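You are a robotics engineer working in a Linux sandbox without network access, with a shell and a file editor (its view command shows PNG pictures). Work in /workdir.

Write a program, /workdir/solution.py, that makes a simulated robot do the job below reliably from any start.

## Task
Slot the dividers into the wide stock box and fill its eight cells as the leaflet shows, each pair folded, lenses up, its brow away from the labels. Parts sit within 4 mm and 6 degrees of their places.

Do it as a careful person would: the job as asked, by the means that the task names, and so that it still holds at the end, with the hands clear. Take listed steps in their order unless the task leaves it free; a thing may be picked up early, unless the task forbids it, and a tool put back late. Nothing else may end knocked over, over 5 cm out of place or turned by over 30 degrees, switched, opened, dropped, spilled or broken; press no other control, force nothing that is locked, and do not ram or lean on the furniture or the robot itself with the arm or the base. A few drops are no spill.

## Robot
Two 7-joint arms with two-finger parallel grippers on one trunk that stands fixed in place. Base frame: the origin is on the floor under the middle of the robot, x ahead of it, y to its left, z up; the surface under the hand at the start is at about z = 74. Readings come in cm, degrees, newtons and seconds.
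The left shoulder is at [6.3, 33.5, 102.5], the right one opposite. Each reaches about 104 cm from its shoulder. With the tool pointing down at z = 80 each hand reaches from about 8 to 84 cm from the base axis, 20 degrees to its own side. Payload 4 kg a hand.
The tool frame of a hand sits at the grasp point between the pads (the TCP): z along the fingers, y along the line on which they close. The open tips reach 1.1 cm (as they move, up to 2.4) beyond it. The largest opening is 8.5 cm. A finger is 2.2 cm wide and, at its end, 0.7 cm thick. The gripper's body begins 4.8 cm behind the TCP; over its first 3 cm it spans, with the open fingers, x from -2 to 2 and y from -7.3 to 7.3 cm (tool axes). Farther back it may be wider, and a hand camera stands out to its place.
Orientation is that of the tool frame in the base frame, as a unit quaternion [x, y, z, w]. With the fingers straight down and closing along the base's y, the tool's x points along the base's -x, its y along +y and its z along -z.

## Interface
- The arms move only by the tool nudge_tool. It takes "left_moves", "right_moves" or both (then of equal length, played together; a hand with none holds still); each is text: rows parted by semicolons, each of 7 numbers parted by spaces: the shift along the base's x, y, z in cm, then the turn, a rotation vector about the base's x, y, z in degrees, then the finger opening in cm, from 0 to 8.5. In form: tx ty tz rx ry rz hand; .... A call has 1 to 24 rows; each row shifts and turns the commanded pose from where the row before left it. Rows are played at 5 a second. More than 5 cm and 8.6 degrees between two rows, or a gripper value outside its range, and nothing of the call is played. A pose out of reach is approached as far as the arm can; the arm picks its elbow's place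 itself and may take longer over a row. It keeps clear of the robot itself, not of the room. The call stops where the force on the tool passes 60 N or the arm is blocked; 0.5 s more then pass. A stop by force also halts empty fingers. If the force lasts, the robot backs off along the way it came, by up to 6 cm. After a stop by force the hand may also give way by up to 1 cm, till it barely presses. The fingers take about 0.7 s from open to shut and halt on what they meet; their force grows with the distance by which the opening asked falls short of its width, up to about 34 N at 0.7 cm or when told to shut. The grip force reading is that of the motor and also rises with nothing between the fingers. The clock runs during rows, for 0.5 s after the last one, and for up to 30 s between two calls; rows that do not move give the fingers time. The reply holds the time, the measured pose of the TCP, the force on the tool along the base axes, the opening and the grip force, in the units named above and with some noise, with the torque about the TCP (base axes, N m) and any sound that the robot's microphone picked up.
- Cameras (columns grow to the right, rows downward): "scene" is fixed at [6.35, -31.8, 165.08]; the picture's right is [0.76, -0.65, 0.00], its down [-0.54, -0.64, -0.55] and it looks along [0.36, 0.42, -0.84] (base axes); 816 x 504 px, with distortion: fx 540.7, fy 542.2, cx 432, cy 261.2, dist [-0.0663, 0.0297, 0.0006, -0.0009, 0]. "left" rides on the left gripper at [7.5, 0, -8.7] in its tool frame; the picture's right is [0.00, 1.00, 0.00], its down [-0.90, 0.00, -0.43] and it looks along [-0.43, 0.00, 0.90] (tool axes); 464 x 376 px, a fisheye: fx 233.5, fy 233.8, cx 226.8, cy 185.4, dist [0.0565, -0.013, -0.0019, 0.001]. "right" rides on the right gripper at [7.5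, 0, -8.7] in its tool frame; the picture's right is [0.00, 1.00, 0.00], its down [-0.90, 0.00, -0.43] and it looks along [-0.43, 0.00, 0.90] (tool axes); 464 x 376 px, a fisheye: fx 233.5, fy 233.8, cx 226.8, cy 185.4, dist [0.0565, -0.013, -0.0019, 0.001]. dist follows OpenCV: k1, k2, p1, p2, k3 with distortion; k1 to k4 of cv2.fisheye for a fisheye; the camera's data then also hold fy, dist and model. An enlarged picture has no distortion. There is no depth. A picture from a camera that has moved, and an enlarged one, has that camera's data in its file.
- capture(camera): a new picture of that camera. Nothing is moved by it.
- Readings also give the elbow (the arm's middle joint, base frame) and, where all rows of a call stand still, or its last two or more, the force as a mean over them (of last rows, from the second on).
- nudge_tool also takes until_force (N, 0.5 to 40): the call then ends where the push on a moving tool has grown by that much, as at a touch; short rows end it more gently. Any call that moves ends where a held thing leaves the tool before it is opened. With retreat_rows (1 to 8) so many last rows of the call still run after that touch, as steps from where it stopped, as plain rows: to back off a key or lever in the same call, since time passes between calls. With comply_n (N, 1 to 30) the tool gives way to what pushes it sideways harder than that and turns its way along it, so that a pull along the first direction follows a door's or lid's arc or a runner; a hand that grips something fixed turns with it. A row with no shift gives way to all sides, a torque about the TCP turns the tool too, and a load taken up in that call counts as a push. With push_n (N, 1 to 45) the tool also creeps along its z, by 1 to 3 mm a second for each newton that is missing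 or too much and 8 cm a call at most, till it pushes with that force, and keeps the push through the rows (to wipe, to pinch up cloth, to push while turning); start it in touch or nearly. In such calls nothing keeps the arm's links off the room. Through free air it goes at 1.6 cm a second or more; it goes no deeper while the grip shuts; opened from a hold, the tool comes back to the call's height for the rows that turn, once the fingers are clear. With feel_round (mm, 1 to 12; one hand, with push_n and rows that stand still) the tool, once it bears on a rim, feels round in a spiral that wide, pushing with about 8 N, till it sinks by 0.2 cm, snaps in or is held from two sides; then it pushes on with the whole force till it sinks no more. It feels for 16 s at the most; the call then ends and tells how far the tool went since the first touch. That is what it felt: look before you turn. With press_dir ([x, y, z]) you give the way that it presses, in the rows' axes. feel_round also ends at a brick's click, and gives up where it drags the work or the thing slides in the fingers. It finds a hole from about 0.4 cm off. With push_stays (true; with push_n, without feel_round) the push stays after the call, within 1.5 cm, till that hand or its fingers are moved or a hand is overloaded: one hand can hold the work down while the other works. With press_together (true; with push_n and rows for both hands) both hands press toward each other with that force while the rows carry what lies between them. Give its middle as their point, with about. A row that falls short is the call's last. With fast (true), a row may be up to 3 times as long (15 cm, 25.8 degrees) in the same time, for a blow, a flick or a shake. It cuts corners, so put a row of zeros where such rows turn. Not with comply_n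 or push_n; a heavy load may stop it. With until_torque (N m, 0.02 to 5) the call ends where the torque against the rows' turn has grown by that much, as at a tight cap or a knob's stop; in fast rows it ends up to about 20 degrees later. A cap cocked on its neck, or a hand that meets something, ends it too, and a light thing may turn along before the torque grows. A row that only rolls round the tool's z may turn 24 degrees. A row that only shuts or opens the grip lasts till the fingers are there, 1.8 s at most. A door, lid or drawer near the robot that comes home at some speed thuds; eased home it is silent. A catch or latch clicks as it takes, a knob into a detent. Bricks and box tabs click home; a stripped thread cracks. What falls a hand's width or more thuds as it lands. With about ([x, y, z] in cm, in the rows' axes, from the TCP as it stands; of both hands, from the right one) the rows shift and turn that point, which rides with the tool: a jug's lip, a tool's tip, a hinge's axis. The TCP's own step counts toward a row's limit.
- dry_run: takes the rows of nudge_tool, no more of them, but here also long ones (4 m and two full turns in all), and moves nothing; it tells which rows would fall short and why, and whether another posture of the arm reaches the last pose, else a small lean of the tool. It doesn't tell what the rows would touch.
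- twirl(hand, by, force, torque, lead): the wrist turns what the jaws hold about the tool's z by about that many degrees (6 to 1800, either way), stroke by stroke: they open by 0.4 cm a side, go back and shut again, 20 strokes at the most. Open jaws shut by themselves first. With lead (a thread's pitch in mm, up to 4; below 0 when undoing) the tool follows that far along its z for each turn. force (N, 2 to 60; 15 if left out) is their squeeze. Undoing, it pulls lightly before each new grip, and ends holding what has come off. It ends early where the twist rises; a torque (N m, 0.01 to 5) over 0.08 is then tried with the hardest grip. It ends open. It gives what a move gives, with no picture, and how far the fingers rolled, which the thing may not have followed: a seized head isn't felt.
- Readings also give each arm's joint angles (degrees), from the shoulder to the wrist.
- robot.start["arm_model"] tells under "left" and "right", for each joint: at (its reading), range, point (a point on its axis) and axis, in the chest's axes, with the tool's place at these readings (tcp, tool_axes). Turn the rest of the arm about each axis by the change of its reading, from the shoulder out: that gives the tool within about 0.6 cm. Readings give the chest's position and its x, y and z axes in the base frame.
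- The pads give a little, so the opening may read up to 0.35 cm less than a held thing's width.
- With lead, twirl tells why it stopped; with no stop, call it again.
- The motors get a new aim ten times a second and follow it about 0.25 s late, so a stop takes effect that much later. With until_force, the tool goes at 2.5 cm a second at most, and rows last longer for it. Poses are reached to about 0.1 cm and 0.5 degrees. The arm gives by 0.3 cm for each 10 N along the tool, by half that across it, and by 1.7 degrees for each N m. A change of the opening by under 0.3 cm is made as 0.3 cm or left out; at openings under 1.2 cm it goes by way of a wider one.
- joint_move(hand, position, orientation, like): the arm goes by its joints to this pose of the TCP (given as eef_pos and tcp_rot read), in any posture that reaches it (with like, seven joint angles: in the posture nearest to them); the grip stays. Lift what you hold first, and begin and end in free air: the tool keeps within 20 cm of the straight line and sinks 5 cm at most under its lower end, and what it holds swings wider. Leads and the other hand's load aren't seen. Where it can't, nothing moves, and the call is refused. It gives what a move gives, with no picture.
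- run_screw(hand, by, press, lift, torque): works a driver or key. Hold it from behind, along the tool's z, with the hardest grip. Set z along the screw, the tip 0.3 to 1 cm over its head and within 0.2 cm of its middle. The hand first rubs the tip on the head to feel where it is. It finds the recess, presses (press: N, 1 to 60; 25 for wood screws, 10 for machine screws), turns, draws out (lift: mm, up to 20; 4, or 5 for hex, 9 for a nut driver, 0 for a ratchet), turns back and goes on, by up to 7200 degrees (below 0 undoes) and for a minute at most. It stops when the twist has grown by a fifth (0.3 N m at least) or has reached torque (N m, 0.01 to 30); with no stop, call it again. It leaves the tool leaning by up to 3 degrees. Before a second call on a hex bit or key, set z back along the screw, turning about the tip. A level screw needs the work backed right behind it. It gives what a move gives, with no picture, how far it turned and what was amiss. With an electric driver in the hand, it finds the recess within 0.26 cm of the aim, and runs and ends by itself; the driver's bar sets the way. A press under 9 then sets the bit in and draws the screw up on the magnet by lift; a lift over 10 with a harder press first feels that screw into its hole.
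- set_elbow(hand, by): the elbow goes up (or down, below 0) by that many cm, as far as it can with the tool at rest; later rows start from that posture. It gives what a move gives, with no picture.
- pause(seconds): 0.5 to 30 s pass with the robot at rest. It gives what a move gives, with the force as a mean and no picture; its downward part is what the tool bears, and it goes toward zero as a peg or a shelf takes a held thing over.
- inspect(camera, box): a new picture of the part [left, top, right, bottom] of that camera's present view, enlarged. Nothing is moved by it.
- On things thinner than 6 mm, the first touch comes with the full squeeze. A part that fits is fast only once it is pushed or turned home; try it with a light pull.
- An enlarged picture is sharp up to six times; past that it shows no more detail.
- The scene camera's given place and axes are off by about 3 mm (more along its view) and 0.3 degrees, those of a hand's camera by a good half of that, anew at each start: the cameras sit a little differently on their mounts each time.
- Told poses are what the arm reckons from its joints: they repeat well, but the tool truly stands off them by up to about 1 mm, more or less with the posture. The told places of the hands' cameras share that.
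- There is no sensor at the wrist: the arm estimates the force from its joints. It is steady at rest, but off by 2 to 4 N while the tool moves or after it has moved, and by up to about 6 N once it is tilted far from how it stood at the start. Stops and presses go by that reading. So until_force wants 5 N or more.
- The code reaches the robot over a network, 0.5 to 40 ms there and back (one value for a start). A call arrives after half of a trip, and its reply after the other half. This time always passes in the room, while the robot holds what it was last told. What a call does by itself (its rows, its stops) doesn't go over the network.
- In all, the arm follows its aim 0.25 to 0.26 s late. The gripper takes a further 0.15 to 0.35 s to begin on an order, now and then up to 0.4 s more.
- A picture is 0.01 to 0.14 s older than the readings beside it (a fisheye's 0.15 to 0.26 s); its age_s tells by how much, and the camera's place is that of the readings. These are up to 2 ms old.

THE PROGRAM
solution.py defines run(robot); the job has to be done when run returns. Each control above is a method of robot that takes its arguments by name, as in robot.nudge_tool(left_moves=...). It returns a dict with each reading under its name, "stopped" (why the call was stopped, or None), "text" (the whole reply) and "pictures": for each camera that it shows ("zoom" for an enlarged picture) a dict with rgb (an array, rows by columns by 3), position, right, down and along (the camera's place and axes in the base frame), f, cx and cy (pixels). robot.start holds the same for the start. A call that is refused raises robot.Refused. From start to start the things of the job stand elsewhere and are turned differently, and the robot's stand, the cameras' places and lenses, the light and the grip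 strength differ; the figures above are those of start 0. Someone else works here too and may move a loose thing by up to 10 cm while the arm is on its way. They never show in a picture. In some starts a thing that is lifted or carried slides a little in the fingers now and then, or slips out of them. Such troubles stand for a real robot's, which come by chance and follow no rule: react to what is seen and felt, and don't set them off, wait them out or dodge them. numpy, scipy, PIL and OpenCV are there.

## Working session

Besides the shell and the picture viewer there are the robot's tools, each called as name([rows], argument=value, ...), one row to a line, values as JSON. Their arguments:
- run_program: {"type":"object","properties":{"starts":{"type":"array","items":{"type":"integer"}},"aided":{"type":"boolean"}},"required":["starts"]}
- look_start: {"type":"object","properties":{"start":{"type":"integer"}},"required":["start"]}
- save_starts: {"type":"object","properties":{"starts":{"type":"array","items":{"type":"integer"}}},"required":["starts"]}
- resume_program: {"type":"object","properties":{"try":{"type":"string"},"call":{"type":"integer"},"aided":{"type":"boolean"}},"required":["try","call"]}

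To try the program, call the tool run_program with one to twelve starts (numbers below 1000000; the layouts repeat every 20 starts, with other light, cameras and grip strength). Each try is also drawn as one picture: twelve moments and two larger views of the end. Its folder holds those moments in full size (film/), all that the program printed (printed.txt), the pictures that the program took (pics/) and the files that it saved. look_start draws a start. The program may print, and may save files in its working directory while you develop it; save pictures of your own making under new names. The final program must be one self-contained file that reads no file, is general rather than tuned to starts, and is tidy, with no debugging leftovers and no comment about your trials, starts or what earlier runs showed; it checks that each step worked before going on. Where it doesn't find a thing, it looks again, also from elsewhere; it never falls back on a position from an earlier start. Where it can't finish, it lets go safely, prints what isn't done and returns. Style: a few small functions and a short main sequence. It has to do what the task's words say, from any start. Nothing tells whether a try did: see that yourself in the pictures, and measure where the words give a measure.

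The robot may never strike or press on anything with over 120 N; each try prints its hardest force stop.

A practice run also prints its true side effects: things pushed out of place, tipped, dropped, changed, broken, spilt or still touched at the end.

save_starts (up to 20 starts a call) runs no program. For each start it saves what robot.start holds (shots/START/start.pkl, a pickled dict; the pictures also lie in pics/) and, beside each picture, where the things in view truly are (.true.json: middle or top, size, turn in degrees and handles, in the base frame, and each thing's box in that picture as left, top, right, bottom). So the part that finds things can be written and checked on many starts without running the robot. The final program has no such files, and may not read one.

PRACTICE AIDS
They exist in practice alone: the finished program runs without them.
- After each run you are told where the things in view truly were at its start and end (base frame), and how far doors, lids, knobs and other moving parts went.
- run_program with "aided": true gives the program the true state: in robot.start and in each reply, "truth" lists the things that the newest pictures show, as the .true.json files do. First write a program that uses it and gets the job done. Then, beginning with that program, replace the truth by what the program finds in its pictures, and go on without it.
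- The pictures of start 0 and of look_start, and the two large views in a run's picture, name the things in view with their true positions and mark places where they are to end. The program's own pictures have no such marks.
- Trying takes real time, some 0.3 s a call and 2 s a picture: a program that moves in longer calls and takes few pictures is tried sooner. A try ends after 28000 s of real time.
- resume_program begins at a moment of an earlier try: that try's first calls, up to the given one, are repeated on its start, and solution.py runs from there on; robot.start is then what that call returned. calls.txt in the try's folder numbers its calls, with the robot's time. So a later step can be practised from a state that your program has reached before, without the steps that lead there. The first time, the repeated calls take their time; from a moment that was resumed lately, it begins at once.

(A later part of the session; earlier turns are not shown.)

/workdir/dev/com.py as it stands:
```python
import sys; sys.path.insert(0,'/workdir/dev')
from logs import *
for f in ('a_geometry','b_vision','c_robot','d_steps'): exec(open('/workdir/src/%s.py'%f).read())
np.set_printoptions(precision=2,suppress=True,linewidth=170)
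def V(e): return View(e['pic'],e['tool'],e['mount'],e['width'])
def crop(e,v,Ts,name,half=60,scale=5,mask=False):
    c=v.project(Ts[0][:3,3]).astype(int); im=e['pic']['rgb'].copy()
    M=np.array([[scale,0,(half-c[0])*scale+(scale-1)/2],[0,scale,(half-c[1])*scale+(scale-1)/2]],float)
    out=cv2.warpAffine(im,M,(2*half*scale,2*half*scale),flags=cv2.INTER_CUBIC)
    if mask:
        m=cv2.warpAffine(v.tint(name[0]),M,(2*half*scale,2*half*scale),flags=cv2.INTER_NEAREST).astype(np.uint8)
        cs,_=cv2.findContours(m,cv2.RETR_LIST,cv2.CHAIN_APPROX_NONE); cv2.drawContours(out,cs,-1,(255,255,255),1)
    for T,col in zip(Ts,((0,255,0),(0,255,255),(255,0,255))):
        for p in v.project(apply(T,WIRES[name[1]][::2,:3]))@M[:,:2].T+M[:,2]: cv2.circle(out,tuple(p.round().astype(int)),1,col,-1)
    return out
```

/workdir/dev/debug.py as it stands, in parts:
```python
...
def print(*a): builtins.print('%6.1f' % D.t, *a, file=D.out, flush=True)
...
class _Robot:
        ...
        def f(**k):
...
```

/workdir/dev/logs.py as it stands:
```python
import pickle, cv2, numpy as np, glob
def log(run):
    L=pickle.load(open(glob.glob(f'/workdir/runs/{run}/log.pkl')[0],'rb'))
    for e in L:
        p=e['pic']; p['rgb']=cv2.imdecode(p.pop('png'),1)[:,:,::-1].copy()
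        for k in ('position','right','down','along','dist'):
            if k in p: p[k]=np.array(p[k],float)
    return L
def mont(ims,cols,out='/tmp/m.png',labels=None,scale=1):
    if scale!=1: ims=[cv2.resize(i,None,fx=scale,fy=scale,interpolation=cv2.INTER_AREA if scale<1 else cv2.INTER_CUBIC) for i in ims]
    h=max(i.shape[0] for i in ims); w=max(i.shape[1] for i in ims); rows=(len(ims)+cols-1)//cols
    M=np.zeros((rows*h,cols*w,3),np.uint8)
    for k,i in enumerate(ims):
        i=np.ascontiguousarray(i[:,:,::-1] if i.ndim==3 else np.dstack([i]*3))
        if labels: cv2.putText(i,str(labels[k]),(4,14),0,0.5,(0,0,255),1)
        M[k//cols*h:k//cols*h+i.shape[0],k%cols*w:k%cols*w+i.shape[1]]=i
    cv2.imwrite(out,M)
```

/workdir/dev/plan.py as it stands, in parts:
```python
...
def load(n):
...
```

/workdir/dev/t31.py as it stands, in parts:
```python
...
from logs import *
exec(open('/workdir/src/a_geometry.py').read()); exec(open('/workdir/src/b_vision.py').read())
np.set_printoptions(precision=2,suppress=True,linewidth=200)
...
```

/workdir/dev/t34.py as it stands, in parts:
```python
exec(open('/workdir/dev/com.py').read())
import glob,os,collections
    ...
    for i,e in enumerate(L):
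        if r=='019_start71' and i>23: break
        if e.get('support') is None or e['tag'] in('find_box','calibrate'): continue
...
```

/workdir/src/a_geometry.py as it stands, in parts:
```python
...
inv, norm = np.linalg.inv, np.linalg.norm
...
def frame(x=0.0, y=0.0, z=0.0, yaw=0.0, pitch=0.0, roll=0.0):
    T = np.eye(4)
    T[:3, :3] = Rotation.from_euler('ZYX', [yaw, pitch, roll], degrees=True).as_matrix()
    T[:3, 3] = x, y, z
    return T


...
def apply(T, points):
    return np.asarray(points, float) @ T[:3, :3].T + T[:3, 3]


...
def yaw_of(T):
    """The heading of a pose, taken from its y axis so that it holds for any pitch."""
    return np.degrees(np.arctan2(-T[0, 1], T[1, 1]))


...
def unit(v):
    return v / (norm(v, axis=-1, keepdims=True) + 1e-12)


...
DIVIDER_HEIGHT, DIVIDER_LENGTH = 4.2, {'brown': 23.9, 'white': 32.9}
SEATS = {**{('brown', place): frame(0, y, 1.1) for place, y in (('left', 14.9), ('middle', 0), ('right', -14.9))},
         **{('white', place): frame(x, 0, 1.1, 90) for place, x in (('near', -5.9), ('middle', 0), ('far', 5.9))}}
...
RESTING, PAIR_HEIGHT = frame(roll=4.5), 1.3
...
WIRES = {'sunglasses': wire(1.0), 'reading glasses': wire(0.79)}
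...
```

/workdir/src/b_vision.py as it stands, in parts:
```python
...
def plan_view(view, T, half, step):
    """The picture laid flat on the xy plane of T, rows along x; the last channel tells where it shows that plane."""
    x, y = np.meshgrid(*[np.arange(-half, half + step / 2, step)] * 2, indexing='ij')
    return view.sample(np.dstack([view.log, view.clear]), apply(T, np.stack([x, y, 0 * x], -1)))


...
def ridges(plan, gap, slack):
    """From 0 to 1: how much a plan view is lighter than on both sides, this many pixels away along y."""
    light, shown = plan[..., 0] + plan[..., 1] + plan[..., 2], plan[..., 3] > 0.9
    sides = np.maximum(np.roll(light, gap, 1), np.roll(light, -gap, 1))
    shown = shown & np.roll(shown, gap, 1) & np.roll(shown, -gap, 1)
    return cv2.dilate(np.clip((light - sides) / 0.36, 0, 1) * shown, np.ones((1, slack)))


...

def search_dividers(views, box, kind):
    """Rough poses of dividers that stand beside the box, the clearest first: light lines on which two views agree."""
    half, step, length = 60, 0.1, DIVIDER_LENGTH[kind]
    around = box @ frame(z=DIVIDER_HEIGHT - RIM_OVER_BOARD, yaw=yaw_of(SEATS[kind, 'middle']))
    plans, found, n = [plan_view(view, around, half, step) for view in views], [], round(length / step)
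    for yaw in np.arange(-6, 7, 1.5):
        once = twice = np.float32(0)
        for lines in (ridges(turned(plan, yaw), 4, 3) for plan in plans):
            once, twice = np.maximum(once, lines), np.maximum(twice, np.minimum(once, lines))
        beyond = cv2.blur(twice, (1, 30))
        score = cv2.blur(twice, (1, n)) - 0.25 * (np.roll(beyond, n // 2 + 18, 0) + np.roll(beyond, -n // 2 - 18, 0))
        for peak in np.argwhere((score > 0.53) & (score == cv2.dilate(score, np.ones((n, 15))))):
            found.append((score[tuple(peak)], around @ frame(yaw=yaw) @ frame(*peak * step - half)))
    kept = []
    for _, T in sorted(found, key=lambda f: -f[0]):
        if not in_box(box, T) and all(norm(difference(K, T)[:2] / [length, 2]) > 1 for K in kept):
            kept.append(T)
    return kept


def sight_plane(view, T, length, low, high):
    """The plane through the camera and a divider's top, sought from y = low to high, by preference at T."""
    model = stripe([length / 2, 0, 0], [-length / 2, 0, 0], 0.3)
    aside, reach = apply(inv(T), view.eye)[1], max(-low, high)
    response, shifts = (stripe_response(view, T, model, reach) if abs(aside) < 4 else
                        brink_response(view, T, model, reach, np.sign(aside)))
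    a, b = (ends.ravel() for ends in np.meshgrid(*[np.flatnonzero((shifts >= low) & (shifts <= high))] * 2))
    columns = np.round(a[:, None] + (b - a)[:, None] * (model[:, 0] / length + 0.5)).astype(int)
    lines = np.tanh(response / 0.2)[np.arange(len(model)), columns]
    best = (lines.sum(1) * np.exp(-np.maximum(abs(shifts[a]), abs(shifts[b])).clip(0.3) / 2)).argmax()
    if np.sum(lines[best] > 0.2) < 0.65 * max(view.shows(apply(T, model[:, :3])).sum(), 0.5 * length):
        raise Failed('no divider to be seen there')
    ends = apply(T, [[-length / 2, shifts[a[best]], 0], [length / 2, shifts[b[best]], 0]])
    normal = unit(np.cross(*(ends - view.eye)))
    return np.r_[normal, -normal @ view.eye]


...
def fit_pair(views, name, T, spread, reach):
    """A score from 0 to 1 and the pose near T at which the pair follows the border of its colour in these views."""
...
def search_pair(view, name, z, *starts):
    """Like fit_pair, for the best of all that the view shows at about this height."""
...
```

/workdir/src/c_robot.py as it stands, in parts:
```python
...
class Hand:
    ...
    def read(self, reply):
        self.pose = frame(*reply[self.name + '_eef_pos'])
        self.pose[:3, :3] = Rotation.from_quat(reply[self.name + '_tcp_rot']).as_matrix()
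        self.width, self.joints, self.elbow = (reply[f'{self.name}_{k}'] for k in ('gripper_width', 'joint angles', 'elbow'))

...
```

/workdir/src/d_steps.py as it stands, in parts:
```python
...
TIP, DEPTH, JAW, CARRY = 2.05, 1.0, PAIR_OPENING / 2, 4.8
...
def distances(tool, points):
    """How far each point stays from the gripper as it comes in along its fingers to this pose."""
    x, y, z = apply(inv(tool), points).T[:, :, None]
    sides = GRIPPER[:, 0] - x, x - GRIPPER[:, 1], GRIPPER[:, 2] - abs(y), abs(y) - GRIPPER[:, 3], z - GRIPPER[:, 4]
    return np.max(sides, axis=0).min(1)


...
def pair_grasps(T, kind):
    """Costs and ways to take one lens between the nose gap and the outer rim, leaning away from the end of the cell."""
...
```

View /tmp/m.png

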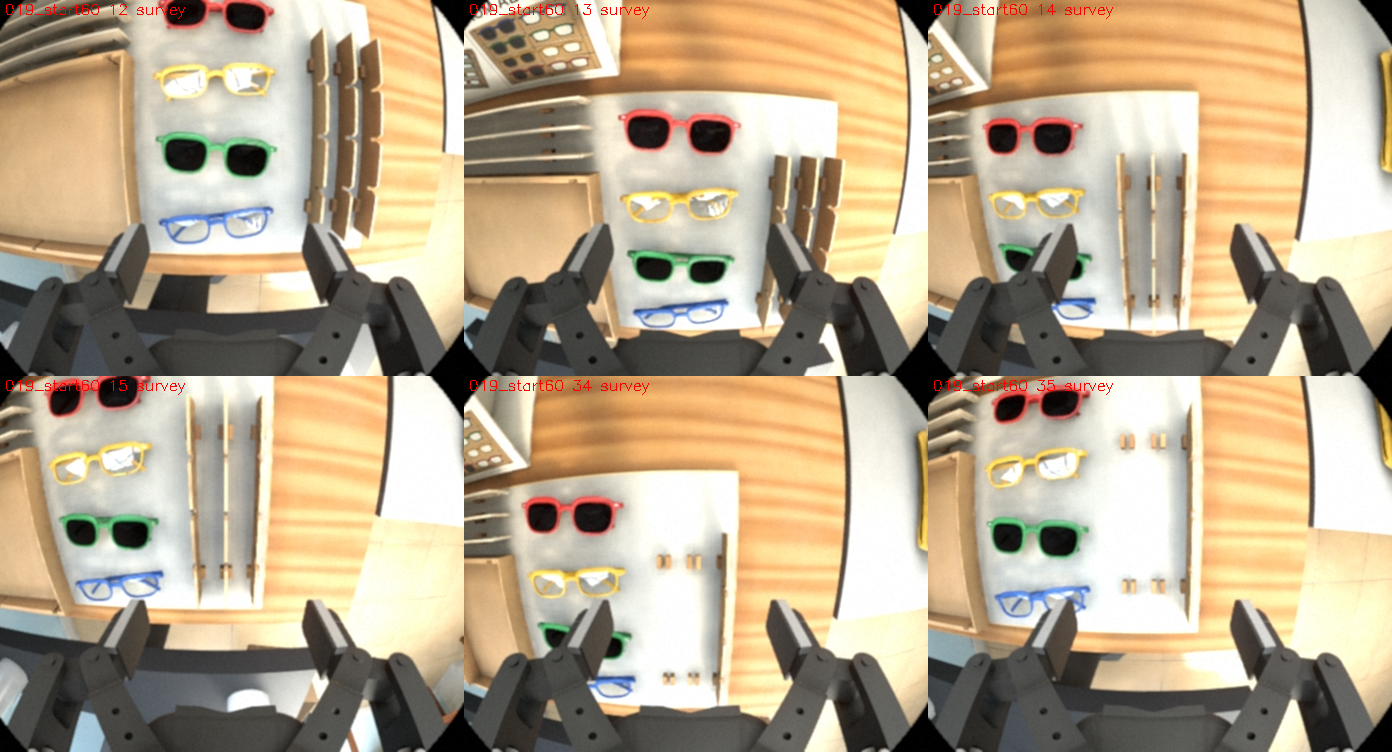

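```bash
cd /workdir; cat > dev/t26.py <<'E'
exec(open('/workdir/dev/com.py').read())
import glob,os,pickle
if not os.path.exists('/workdir/dev/surveys.pkl'):
    D=[]
    for r in sorted(glob.glob('/workdir/runs/01[6-9]_*')):
        r=os.path.basename(r); L=log(r); E=[e for e in L if e['tag']=='survey']
        for k in range(0,len(E)-9,10):
            if r=='019_start71' and k: break
            if k and 'divider' not in E[k]['cur']: break
            D.append((r+':%d'%k,E[k:k+10]))
    pickle.dump(D,open('/workdir/dev/surveys.pkl','wb'))
D=pickle.load(open('/workdir/dev/surveys.pkl','rb'))
src=open(sys.argv[1] if sys.argv[1:] else '/workdir/src/b_vision.py').read()
import re
exec(re.sub(r'score > 0\.\d+','score > 0.25',src[src.index('def search_dividers'):src.index('def sight_plane')].replace('kept.append(T)','kept.append(T); SC.append(_)')))
for run,E in D:
    views=[V(e) for e in E]; box=E[-1]['box']; s=run.ljust(15)
    for kind in ('brown','white'):
        SC=[]; F=search_dividers(views,box,kind)
        true=[t['centre'] for e in E for t in e['truth'] if t['name']==kind+' divider']
        ok=[any(norm(apply(inv(T),c)[:2]/[4,0.7])<1 for c in true) for T in F]
        s+=' | '+' '.join('%.2f'%c for c,o in zip(SC,ok) if o).ljust(15)+'false'+''.join([' %.2f(%.0f,%.0f)'%(c,*(inv(box)@T)[:2,3]) for c,T,o in zip(SC,F,ok) if not o][:2]).ljust(26)
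    print(s,flush=True)
E
time python dev/t26.py
```

```text
016_start20:0   | 0.90 0.84 0.73 false                           | 1.00 0.97 0.92 false 0.45(23,-18) 0.35(13,20) 
016_start21:0   | 0.95 0.88 0.75 false 0.27(14,16) 0.26(4,31)    | 0.99 0.97 0.91 false 0.44(11,-18) 0.36(10,54) 
016_start21:10  |                false 0.37(14,17) 0.27(8,-18)   | 0.92           false 0.38(-7,18) 0.36(1,23)   
016_start22:0   | 0.84 0.69 0.62 false                           | 0.99 0.96 0.90 false 0.39(13,-19) 0.33(10,-58)
016_start24:0   | 0.95 0.88 0.82 false 0.26(14,-16)              | 0.99 0.92 0.90 false 0.44(11,-18) 0.26(-6,24) 
016_start31:0   | 0.94 0.80 0.79 false                           | 1.00 0.99 0.98 false 0.40(13,18) 0.39(13,-19) 
016_start37:0   | 0.93 0.78 0.74 false                           | 1.00 0.97 0.90 false 0.34(28,-13) 0.33(11,54) 
016_start37:10  |                false                           | 1.00           false 0.33(12,54) 0.32(27,57)  
016_start37:20  |                false 0.41(7,-18) 0.37(14,17)   | 0.96           false 0.45(-5,19) 0.35(29,-11) 
017_start22:0   | 0.88 0.66 0.61 false                           | 0.99 0.96 0.94 false 0.35(9,-60) 0.33(11,-19) 
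017_start23:0   | 0.92 0.82 0.68 false 0.32(14,17)               | 1.00 1.00 0.94 false 0.42(24,-22) 0.35(13,20) 
017_start23:10  |                false 0.35(16,-15)              | 1.00 0.98 0.97 false 0.38(-13,-6) 0.38(13,18) 
017_start23:20  |                false 0.33(15,-14)              | 0.99 0.99      false 0.55(-6,21) 0.39(13,18)  
017_start23:30  |                false 0.42(11,18)               | 0.93 0.93      false 0.40(24,-20) 0.38(13,-18)
017_start23:40  |                false 0.39(6,18) 0.30(14,14)    | 0.98 0.96      false 0.43(11,20) 0.38(-5,23)  
017_start23:50  |                false 0.42(13,17) 0.38(13,-1)   | 0.98           false 0.41(1,23) 0.40(1,-20)   
017_start23:60  |                false 0.43(12,18) 0.30(13,15)   | 0.95           false 0.48(24,-22) 0.34(8,-60) 
017_start23:70  |                false 0.42(13,17) 0.32(6,-18)   | 0.97           false 0.47(-5,25) 0.46(0,19)   
017_start23:80  |                false 0.31(3,-18)               | 0.98           false 0.38(24,-24) 0.33(7,-60) 
017_start31:0   | 0.92 0.86 0.79 false                           | 1.00 0.97 0.92 false 0.38(13,-19) 0.33(25,11) 
017_start31:10  | 0.91 0.89 0.81 false                           | 0.96 0.95 0.90 false 0.38(13,-19) 0.35(28,57) 
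017_start31:20  | 0.90 0.82 0.81 false                           | 1.00 0.98 0.92 false 0.37(13,-20) 0.36(13,18) 
017_start37:0   | 0.93 0.79 0.74 false                           | 1.00 0.98 0.92 false 0.42(13,18) 0.40(13,-19) 
017_start38:0   | 0.91 0.82 0.70 false 0.27(15,-17)              | 0.99 0.98 0.88 false 0.37(27,-13) 0.33(11,23) 
017_start38:10  |                false 0.40(3,18) 0.37(14,17)    | 0.99           false 0.33(10,-60) 0.33(10,54) 
018_start40:0   | 0.88 0.80 0.79 false                           | 1.00 0.96 0.91 false 0.46(23,-18) 0.37(26,-1) 
018_start40:10  |                false 0.47(10,18)               | 0.97           false 0.40(1,21) 0.39(-5,27)   
018_start42:0   | 0.87 0.82 0.70 false                           | 0.97 0.94 0.90 false 0.38(10,-58) 0.37(13,52) 
018_start44:0   | 0.92 0.86 0.76 false                           | 1.00 0.97 0.97 false 0.44(13,-18) 0.29(11,24) 
018_start51:0   | 0.95 0.80 0.71 false                           | 1.00 0.98 0.90 false 0.38(13,-20) 0.32(28,57) 
018_start57:0   | 0.91 0.88 0.66 false                           | 0.99 0.99 0.94 false 0.35(11,-19) 0.33(28,-11)
018_start58:0   | 0.89 0.80 0.67 false                           | 1.00 0.98 0.93 false 0.32(13,22) 0.31(28,-11) 
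019_start60:0   | 0.81 0.79 0.47 false 0.31(15,16)               | 1.00 0.97 0.92 false 0.50(23,-18) 0.38(17,26) 
019_start60:10  | 0.52           false 0.42(15,16)               | 1.00 0.95 0.94 false 0.45(24,-19) 0.39(25,5)  
019_start60:20  | 0.54           false 0.40(15,16)               | 1.00 0.96 0.95 false 0.37(13,19) 0.36(25,5)   
019_start63:0   | 0.91 0.90 0.62 false                           | 0.98 0.95 0.91 false 0.37(10,-58) 0.36(8,58)  
019_start68:0   | 0.90 0.79 0.76 false                           | 0.99 0.95 0.90 false 0.35(14,58) 0.30(10,-60) 
019_start69:0   | 0.92 0.76 0.76 false                           | 0.99 0.96 0.89 false 0.37(13,-19) 0.36(13,18) 
019_start71:0   | 0.91 0.81 0.76 false                           | 0.98 0.97 0.90 false 0.33(13,54) 0.33(11,54)  
019_start77:0   | 0.90 0.85 0.77 false                           | 1.00 0.94 0.93 false 0.39(11,-18) 0.34(11,54) 
real	4m11.427s
user	4m41.833s
sys	0m16.733s
```

```bash
cd /workdir; cat > dev/t35.py <<'E'
exec(open('/workdir/dev/com.py').read())
import pickle
D=pickle.load(open('/workdir/dev/surveys.pkl','rb'))
def r0(plan,gap,slack): return ridges(plan,gap,slack)
def mk(w,tol,sc):
    def r(plan,gap,slack):
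        light, shown = plan[...,:3]@np.float32(w), plan[..., 3] > 0.9
        a,b=np.roll(light, gap, 1), np.roll(light, -gap, 1)
        shown = shown & np.roll(shown, gap, 1) & np.roll(shown, -gap, 1)
        return cv2.dilate(np.clip(np.minimum(light - np.minimum(a,b), light-np.maximum(a,b)+tol) / sc, 0, 1) * shown, np.ones((1, slack)))
    return r
VAR={'now':r0,'red':mk((3,0,0),0,.36),'red+.15':mk((3,0,0),.15,.36),'red+.3':mk((3,0,0),.3,.5),'rb':mk((4,0,-1),0,.36),'rb.1':mk((4,0,-1),0.1,.4)}
half,step=60,0.1
R={k:[] for k in VAR}
for run,E in D:
    if not (run.endswith(':0') or 'start60' in run or run in('017_start23:20','018_start40:10','017_start23:50')): continue
    views=[V(e) for e in E]; box=E[-1]['box']
    for kind in ('brown','white'):
        length=DIVIDER_LENGTH[kind]; n=round(length/step)
        around=box@frame(z=0.7,yaw=yaw_of(SEATS[kind,'middle']))
        plans=[plan_view(v,around,half,step) for v in views]
        true={tuple(t['centre']) for e in E for t in e['truth'] if t['name']==kind+' divider' and t['centre'][2]<77.2}
        x,y=np.meshgrid(*[np.arange(-half,half+step/2,step)]*2,indexing='ij')
        bx,by=(x,y) if kind=='brown' else (-y,x)
        out=(abs(bx)>13.4)|(abs(by)>19.5)
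        if kind=='brown': out=(abs(bx)>13.4+6)|(abs(by)>19.5)
        else: out=(abs(bx)>13.4)|(abs(by)>19.5+8)
        for k,f in VAR.items():
            once=twice=np.float32(0)
            for lines in (f(p,4,3) for p in plans): once, twice = np.maximum(once, lines), np.maximum(twice, np.minimum(once, lines))
            beyond = cv2.blur(twice, (1, 30))
            score = cv2.blur(twice, (1, n)) - 0.25 * (np.roll(beyond, n // 2 + 18, 0) + np.roll(beyond, -n // 2 - 18, 0))
            rest=out.copy(); ts=[]
            for c in true:
                cx,cy,_=apply(inv(around),c)
                ts.append(score[(abs(x-cx)<4)&(abs(y-cy)<0.8)].max()); rest&=~((abs(x-cx)<length)&(abs(y-cy)<2))
            p=np.unravel_index(np.where(rest,score,-1).argmax(),score.shape)
            R[k].append((run,kind,min(ts,default=1),score[p],bx[p],by[p]))
for k,rows in R.items():
    for kind in ('brown','white'):
        a=[r for r in rows if r[1]==kind]
        print(k.ljust(8),kind,'true',np.sort([r[2] for r in a])[:6],'false',['%.2f(%.0f,%.0f)'%r[3:] for r in sorted(a,key=lambda r:-r[3])[:4]])
E
time python dev/t35.py
```

```text
now      brown true [0.47 0.52 0.54 0.55 0.61 0.62] false ['0.26(4,31)', '0.24(19,15)', '0.23(11,-24)', '0.22(20,-17)']
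now      white true [0.86 0.88 0.89 0.9  0.9  0.9 ] false ['0.50(23,-18)', '0.46(23,-18)', '0.45(23,-18)', '0.41(24,-14)']
red      brown true [0.01 0.03 0.03 0.24 0.29 0.46] false ['0.68(8,-46)', '0.44(5,35)', '0.42(5,35)', '0.42(7,-46)']
red      white true [0.84 0.84 0.86 0.88 0.88 0.88] false ['0.64(21,-27)', '0.53(21,-24)', '0.50(21,-38)', '0.48(20,-33)']
red+.15  brown true [0.41 0.42 0.42 0.57 0.59 0.76] false ['0.89(8,-46)', '0.78(5,35)', '0.78(5,35)', '0.78(5,35)']
red+.15  white true [0.75 0.76 0.76 0.77 0.78 0.78] false ['0.76(21,-27)', '0.73(20,-33)', '0.72(20,-33)', '0.71(21,-33)']
red+.3   brown true [0.59 0.59 0.59 0.7  0.72 0.83] false ['0.90(8,-46)', '0.85(5,35)', '0.85(5,35)', '0.84(5,35)']
red+.3   white true [0.74 0.74 0.75 0.76 0.77 0.77] false ['0.77(20,-33)', '0.76(20,-33)', '0.76(20,-33)', '0.76(21,-33)']
rb       brown true [0.09 0.13 0.13 0.3  0.36 0.57] false ['0.93(5,35)', '0.92(6,35)', '0.90(5,35)', '0.88(6,35)']
rb       white true [0.75 0.82 0.84 0.84 0.87 0.87] false ['0.89(21,-27)', '0.83(20,-31)', '0.81(21,-33)', '0.80(21,-30)']
rb.1     brown true [0.29 0.33 0.34 0.48 0.52 0.68] false ['0.94(6,35)', '0.93(5,35)', '0.93(5,35)', '0.93(5,35)']
rb.1     white true [0.75 0.78 0.78 0.79 0.8  0.82] false ['0.83(21,-27)', '0.82(21,-27)', '0.79(20,-33)', '0.79(20,-31)']
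real	1m45.429s
user	1m45.270s
sys	0m4.150s
```

```bash
cd /workdir; cat > dev/t36.py <<'E'
exec(open('/workdir/dev/com.py').read())
import glob,os
for r in ['019_start77','018_start57','017_start37','018_start51','018_start58','018_start44']:
    L=log(r)
    for i,e in enumerate(L):
        if e['tag']!='range_pair' or e['cur']!='red reading glasses': continue
        name=('red','reading glasses'); v1,v2=V(L[i-1]),V(e)
        tr=[t for t in L[i-1]['truth']+e['truth'] if t['name']==e['cur']][0]; c=np.array(tr['centre'])
        sc,T=search_pair(v1,name,c[2]+0.7)
        s='%s %d %.2f tilt %d'%(r,i,sc,tr['tilt'])+' first %s'%(T[:3,3]-c)
        ray=unit(T[:3,3]-v1.eye)
        for d in (0,1,2,-1):
            sc,F=fit_pair([v1,v2],name,frame(*ray*d)@T,[1.5,1.5,1.5,5,4,5],1.2)
            s+=' | %.2f %s'%(sc,F[:3,3]-c)
        print(s)
E
python dev/t36.py
```

```text
019_start77 89 0.83 tilt 66 first [-0.02  0.33  2.05] | 0.72 [0.03 0.22 0.19] | 0.73 [0.02 0.23 0.12] | 0.73 [0.02 0.23 0.11] | 0.70 [0.02 0.24 0.26]
019_start77 94 0.81 tilt 66 first [-0.13  0.3   1.95] | 0.56 [-0.13  0.25  1.77] | 0.63 [-0.1   0.24  1.04] | 0.64 [-0.09  0.24  0.93] | 0.49 [-0.18  0.43  2.83]
019_start77 98 0.80 tilt 66 first [-0.09  0.29  2.04] | 0.56 [-0.1   0.28  1.48] | 0.62 [-0.08  0.32  0.92] | 0.65 [-0.06  0.31  0.58] | 0.48 [-0.13  0.39  2.73]
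019_start77 102 0.80 tilt 66 first [-0.03  0.22  2.08] | 0.60 [-0.05  0.26  1.26] | 0.63 [-0.05  0.25  1.07] | 0.65 [-0.04  0.18  0.89] | 0.50 [-0.06  0.25  2.15]
019_start77 107 0.80 tilt 66 first [-0.19  0.41  1.81] | 0.66 [-0.14  0.44  0.98] | 0.73 [-0.11  0.3   0.75] | 0.75 [-0.11  0.25  0.7 ] | 0.51 [-0.21  0.52  2.37]
019_start77 112 0.80 tilt 66 first [-0.06  0.54  2.22] | 0.55 [-0.04  0.42  1.63] | 0.64 [-0.01  0.3   1.13] | 0.65 [-0.01  0.29  1.05] | 0.43 [-0.09  0.6   2.75]
019_start77 117 0.81 tilt 66 first [-0.06  0.16  1.83] | 0.73 [-0.08  0.27  0.01] | 0.73 [-0.06  0.22 -0.02] | 0.73 [-0.06  0.22 -0.04] | 0.45 [-0.16  0.46  1.63]
019_start77 122 0.91 tilt 5 first [0.02 0.06 0.13] | 0.88 [0.02 0.05 0.  ] | 0.88 [0.02 0.05 0.  ] | 0.88 [0.02 0.05 0.  ] | 0.88 [0.03 0.05 0.01]
018_start57 89 0.83 tilt 66 first [-0.02  0.32  2.15] | 0.77 [0.06 0.2  0.33] | 0.77 [0.06 0.19 0.32] | 0.77 [0.06 0.2  0.31] | 0.75 [0.06 0.22 0.4 ]
018_start57 94 0.82 tilt 66 first [-0.04  0.12  2.36] | 0.72 [0.04 0.07 0.54] | 0.73 [0.04 0.08 0.5 ] | 0.73 [0.04 0.09 0.48] | 0.56 [0.03 0.19 1.21]
018_start57 99 0.81 tilt 66 first [-0.    0.28  2.4 ] | 0.70 [0.03 0.17 0.67] | 0.72 [0.04 0.18 0.56] | 0.71 [0.05 0.2  0.51] | 0.49 [0.03 0.31 1.62]
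018_start57 119 0.91 tilt 5 first [0.09 0.12 0.04] | 0.91 [ 0.1   0.1  -0.02] | 0.91 [ 0.1   0.1  -0.02] | 0.91 [ 0.1   0.1  -0.02] | 0.91 [ 0.1   0.1  -0.02]
018_start51 99 0.89 tilt 5 first [0.04 0.01 0.1 ] | 0.84 [ 0.04  0.   -0.08] | 0.84 [ 0.04  0.   -0.09] | 0.84 [ 0.04  0.01 -0.09] | 0.84 [ 0.04  0.   -0.08]
018_start51 104 0.92 tilt 5 first [-0.01  0.07  0.07] | 0.91 [-0.01  0.05 -0.11] | 0.91 [-0.01  0.05 -0.11] | 0.91 [-0.01  0.05 -0.12] | 0.91 [-0.01  0.05 -0.11]
018_start58 94 0.81 tilt 7 first [ 0.02 -0.    0.32] | 0.82 [ 0.   -0.02  0.2 ] | 0.82 [ 0.   -0.02  0.2 ] | 0.82 [ 0.   -0.02  0.19] | 0.82 [ 0.   -0.02  0.2 ]
018_start44 89 0.88 tilt 5 first [-0.07  0.04  0.09] | 0.85 [-0.13  0.01  0.34] | 0.85 [-0.13  0.01  0.34] | 0.85 [-0.13  0.01  0.33] | 0.85 [-0.13  0.01  0.34]
```

```bash
cd /workdir; cat > dev/t36.py <<'E'
exec(open('/workdir/dev/com.py').read())
import glob,os
name=('red','reading glasses'); ims=[]
for r in ['019_start77','018_start57']:
    L=log(r); i=89; e=L[i]
    v1,v2=V(L[i-1]),V(e)
    tr=[t for t in L[i-1]['truth']+e['truth'] if t['name']==e['cur']][0]; c=np.array(tr['centre'])
    sc,T=search_pair(v1,name,c[2]+0.7); print(v1.eye-c,v2.eye-c)
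    for k in (8,9):
        v3=V(L[k]); s='%s %s'%(r,v3.eye-c)
        ray=unit(T[:3,3]-v1.eye)
        for vs in ([v1,v3],[v1,v2,v3]):
          for d in (0,1.5):
            sc,F=fit_pair(vs,name,frame(*ray*d)@T,[1.5,1.5,1.5,5,4,5],1.2)
            s+=' | %.2f %s'%(sc,F[:3,3]-c)
        print(s)
    ims+=[crop(L[i-1],v1,[T,F],name,80,3,True),crop(e,v2,[F],name,80,3,True),crop(L[9],v3,[F],name,80,3,True)]
mont(ims,3)
for lying in (66,72):
    T=frame(pitch=lying)@RESTING
    for cost,g in sorted(pair_grasps(T,name[1]),key=lambda x:x[0]):
        ax=(T@g)[:3,2]
        if ax[2]<-0.93 and g[1,3]>0 and g[0,0]>0: print(lying,'%.2f'%cost,(g@frame(z=TIP-DEPTH))[:3,3],g[:3,2],'room %.2f'%(distances(g, WIRES[name[1]][:, :3]) - WIRES[name[1]][:, 3]).min(), WIRES[name[1]][(distances(g, WIRES[name[1]][:, :3]) - WIRES[name[1]][:, 3]).argmin()])
E
python dev/t36.py
```

```text
[-0.1   0.65 21.86] [-0.03 -9.56 21.17]
019_start77 [-9.38  9.42 26.64] | 0.76 [0.01 0.24 0.25] | 0.76 [0.02 0.25 0.24] | 0.73 [0.02 0.13 0.13] | 0.73 [0.02 0.13 0.13]
019_start77 [-9.39 -4.56 26.75] | 0.75 [-0.08  0.24  0.03] | 0.76 [-0.07  0.23 -0.  ] | 0.75 [-0.03  0.2  -0.18] | 0.75 [-0.03  0.21 -0.19]
[-0.41  0.65 22.06] [-0.08 -9.48 21.11]
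018_start57 [-9.21  9.45 26.54] | 0.00 [-0.04  0.26  2.54] | 0.73 [ 0.07  0.21 -0.22] | 0.72 [ 0.06  0.27 -0.16] | 0.73 [ 0.07  0.27 -0.17]
018_start57 [-9.52 -4.5  26.67] | 0.73 [-0.02  0.24 -0.17] | 0.74 [-0.02  0.23 -0.21] | 0.71 [ 0.01  0.27 -0.17] | 0.71 [ 0.02  0.27 -0.18]
66 0.00 [-0.89  3.4   0.48] [ 0.97  0.03 -0.26] room 0.07 [ 0.63 -0.53  0.61  0.22  1.  ]
66 0.60 [-1.29  3.4   0.48] [ 0.97  0.03 -0.26] room 0.22 [0.22 0.93 0.59 0.19 1.  ]
66 0.60 [-1.17  3.4   0.45] [ 0.87  0.07 -0.5 ] room 0.06 [0.56 0.74 0.58 0.2  1.  ]
66 1.00 [-1.08  3.4   0.53] [ 0.97  0.01 -0.26] room 0.19 [0.34 0.93 0.59 0.21 1.  ]
66 1.00 [-0.94  3.4   0.54] [ 0.87  0.03 -0.5 ] room 0.01 [0.56 0.74 0.58 0.2  1.  ]
66 1.00 [-0.95  3.41  0.49] [ 0.97 -0.05 -0.25] room 0.18 [0.5  5.88 0.32 0.21 1.  ]
66 1.00 [-0.83  3.41  0.48] [ 0.87 -0.1  -0.49] room 0.15 [0.95 5.87 0.32 0.26 1.  ]
66 1.00 [-0.9   3.43  0.57] [ 0.71 -0.15 -0.69] room 0.12 [ 1.11  6.54 -0.01  0.26  1.  ]
66 1.28 [-0.77  3.4   0.45] [ 0.87  0.07 -0.5 ] room -0.16 [0.63 0.53 0.61 0.22 1.  ]
66 1.60 [-1.48  3.4   0.53] [ 0.97  0.01 -0.26] room 0.21 [0.   0.92 0.57 0.17 1.  ]
66 1.60 [-1.34  3.4   0.54] [ 0.87  0.03 -0.5 ] room 0.19 [0.34 0.93 0.59 0.21 1.  ]
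66 1.60 [-1.4   3.39  0.67] [ 0.71  0.04 -0.71] room 0.14 [0.52 0.85 0.57 0.19 1.  ]
66 1.60 [-1.35  3.41  0.49] [ 0.97 -0.05 -0.25] room 0.21 [0.15 5.89 0.32 0.18 1.  ]
66 1.60 [-1.23  3.41  0.48] [ 0.87 -0.1  -0.49] room 0.18 [0.5  5.88 0.32 0.21 1.  ]
66 1.60 [-1.3   3.43  0.57] [ 0.71 -0.15 -0.69] room 0.18 [0.5  5.88 0.32 0.21 1.  ]
66 1.91 [-1.    3.39  0.67] [ 0.71  0.04 -0.71] room -0.11 [0.59 0.64 0.59 0.21 1.  ]
66 2.26 [-0.45  3.41  0.49] [ 0.97 -0.05 -0.25] room -0.08 [0.59 0.64 0.59 0.21 1.  ]
66 2.56 [-0.58  3.4   0.53] [ 0.97  0.01 -0.26] room -0.12 [0.63 0.53 0.61 0.22 1.  ]
66 2.97 [-0.33  3.41  0.48] [ 0.87 -0.1  -0.49] room -0.17 [1.09 6.21 0.16 0.27 1.  ]
66 3.49 [-0.4   3.43  0.57] [ 0.71 -0.15 -0.69] room -0.24 [ 1.11  6.54 -0.01  0.26  1.  ]
66 5.79 [-0.39  3.4   0.48] [ 0.97  0.03 -0.26] room -0.34 [0.7  0.32 0.63 0.25 1.  ]
66 6.50 [-0.27  3.4   0.45] [ 0.87  0.07 -0.5 ] room -0.35 [0.7  0.32 0.63 0.25 1.  ]
66 9.48 [-0.44  3.4   0.54] [ 0.87  0.03 -0.5 ] room -0.38 [0.7  0.32 0.63 0.25 1.  ]
66 11.53 [-0.5   3.39  0.67] [ 0.71  0.04 -0.71] room -0.41 [0.7  0.32 0.63 0.25 1.  ]
72 0.00 [-0.77  3.4   0.45] [ 1. -0. -0.] room 0.13 [0.56 0.74 0.58 0.2  1.  ]
72 0.60 [-1.17  3.4   0.45] [ 1. -0. -0.] room 0.22 [0.15 5.89 0.32 0.18 1.  ]
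72 0.60 [-1.11  3.4   0.45] [ 0.97  0.03 -0.26] room 0.21 [0.45 0.94 0.6  0.22 1.  ]
72 0.60 [-1.17  3.4   0.48] [ 0.87  0.07 -0.5 ] room 0.07 [0.56 0.74 0.58 0.2  1.  ]
72 0.65 [-0.71  3.4   0.45] [ 0.97  0.03 -0.26] room -0.08 [0.59 0.64 0.59 0.21 1.  ]
72 1.00 [-0.97  3.4   0.45] [ 1. -0. -0.] room 0.17 [0.38 5.88 0.32 0.2  1.  ]
72 1.00 [-0.9  3.4  0.5] [ 0.97  0.01 -0.26] room 0.13 [0.52 0.85 0.57 0.19 1.  ]
72 1.00 [-0.94  3.39  0.57] [ 0.87  0.03 -0.5 ] room 0.02 [0.56 0.74 0.58 0.2  1.  ]
72 1.00 [-0.84  3.4   0.45] [ 1. -0. -0.] room 0.17 [0.52 0.85 0.57 0.19 1.  ]
72 1.00 [-0.78  3.4   0.46] [ 0.97 -0.05 -0.25] room 0.16 [0.72 5.88 0.32 0.24 1.  ]
72 1.00 [-0.82  3.41  0.51] [ 0.87 -0.1  -0.49] room 0.15 [0.95 5.87 0.32 0.26 1.  ]
72 1.52 [-0.77  3.4   0.48] [ 0.87  0.07 -0.5 ] room -0.19 [0.63 0.53 0.61 0.22 1.  ]
72 1.60 [-1.37  3.4   0.45] [ 1. -0. -0.] room 0.21 [0.   0.92 0.57 0.17 1.  ]
72 1.60 [-1.3  3.4  0.5] [ 0.97  0.01 -0.26] room 0.20 [0.11 0.92 0.58 0.18 1.  ]
72 1.60 [-1.34  3.39  0.57] [ 0.87  0.03 -0.5 ] room 0.19 [0.34 0.93 0.59 0.21 1.  ]
72 1.60 [-1.24  3.4   0.45] [ 1. -0. -0.] room 0.21 [0.15 5.89 0.32 0.18 1.  ]
72 1.60 [-1.18  3.4   0.46] [ 0.97 -0.05 -0.25] room 0.20 [0.27 5.89 0.32 0.19 1.  ]
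72 1.60 [-1.22  3.41  0.51] [ 0.87 -0.1  -0.49] room 0.18 [0.5  5.88 0.32 0.21 1.  ]
72 2.61 [-0.47  3.4   0.45] [ 1. -0. -0.] room -0.13 [0.63 0.53 0.61 0.22 1.  ]
72 2.90 [-0.32  3.41  0.51] [ 0.87 -0.1  -0.49] room -0.16 [1.09 6.21 0.16 0.27 1.  ]
72 2.98 [-0.27  3.4   0.45] [ 1. -0. -0.] room -0.30 [0.66 0.42 0.62 0.24 1.  ]
72 3.30 [-0.28  3.4   0.46] [ 0.97 -0.05 -0.25] room -0.21 [0.63 0.53 0.61 0.22 1.  ]
72 3.46 [-0.34  3.4   0.45] [ 1. -0. -0.] room -0.23 [0.66 0.42 0.62 0.24 1.  ]
72 3.81 [-0.4  3.4  0.5] [ 0.97  0.01 -0.26] room -0.28 [0.66 0.42 0.62 0.24 1.  ]
72 8.54 [-0.27  3.4   0.48] [ 0.87  0.07 -0.5 ] room -0.38 [0.7  0.32 0.63 0.25 1.  ]
72 8.91 [-0.44  3.39  0.57] [ 0.87  0.03 -0.5 ] room -0.37 [0.7  0.32 0.63 0.25 1.  ]
72 16.54 [-0.21  3.4   0.45] [ 0.97  0.03 -0.26] room -0.50 [0.73 0.21 0.65 0.26 1.  ]
```

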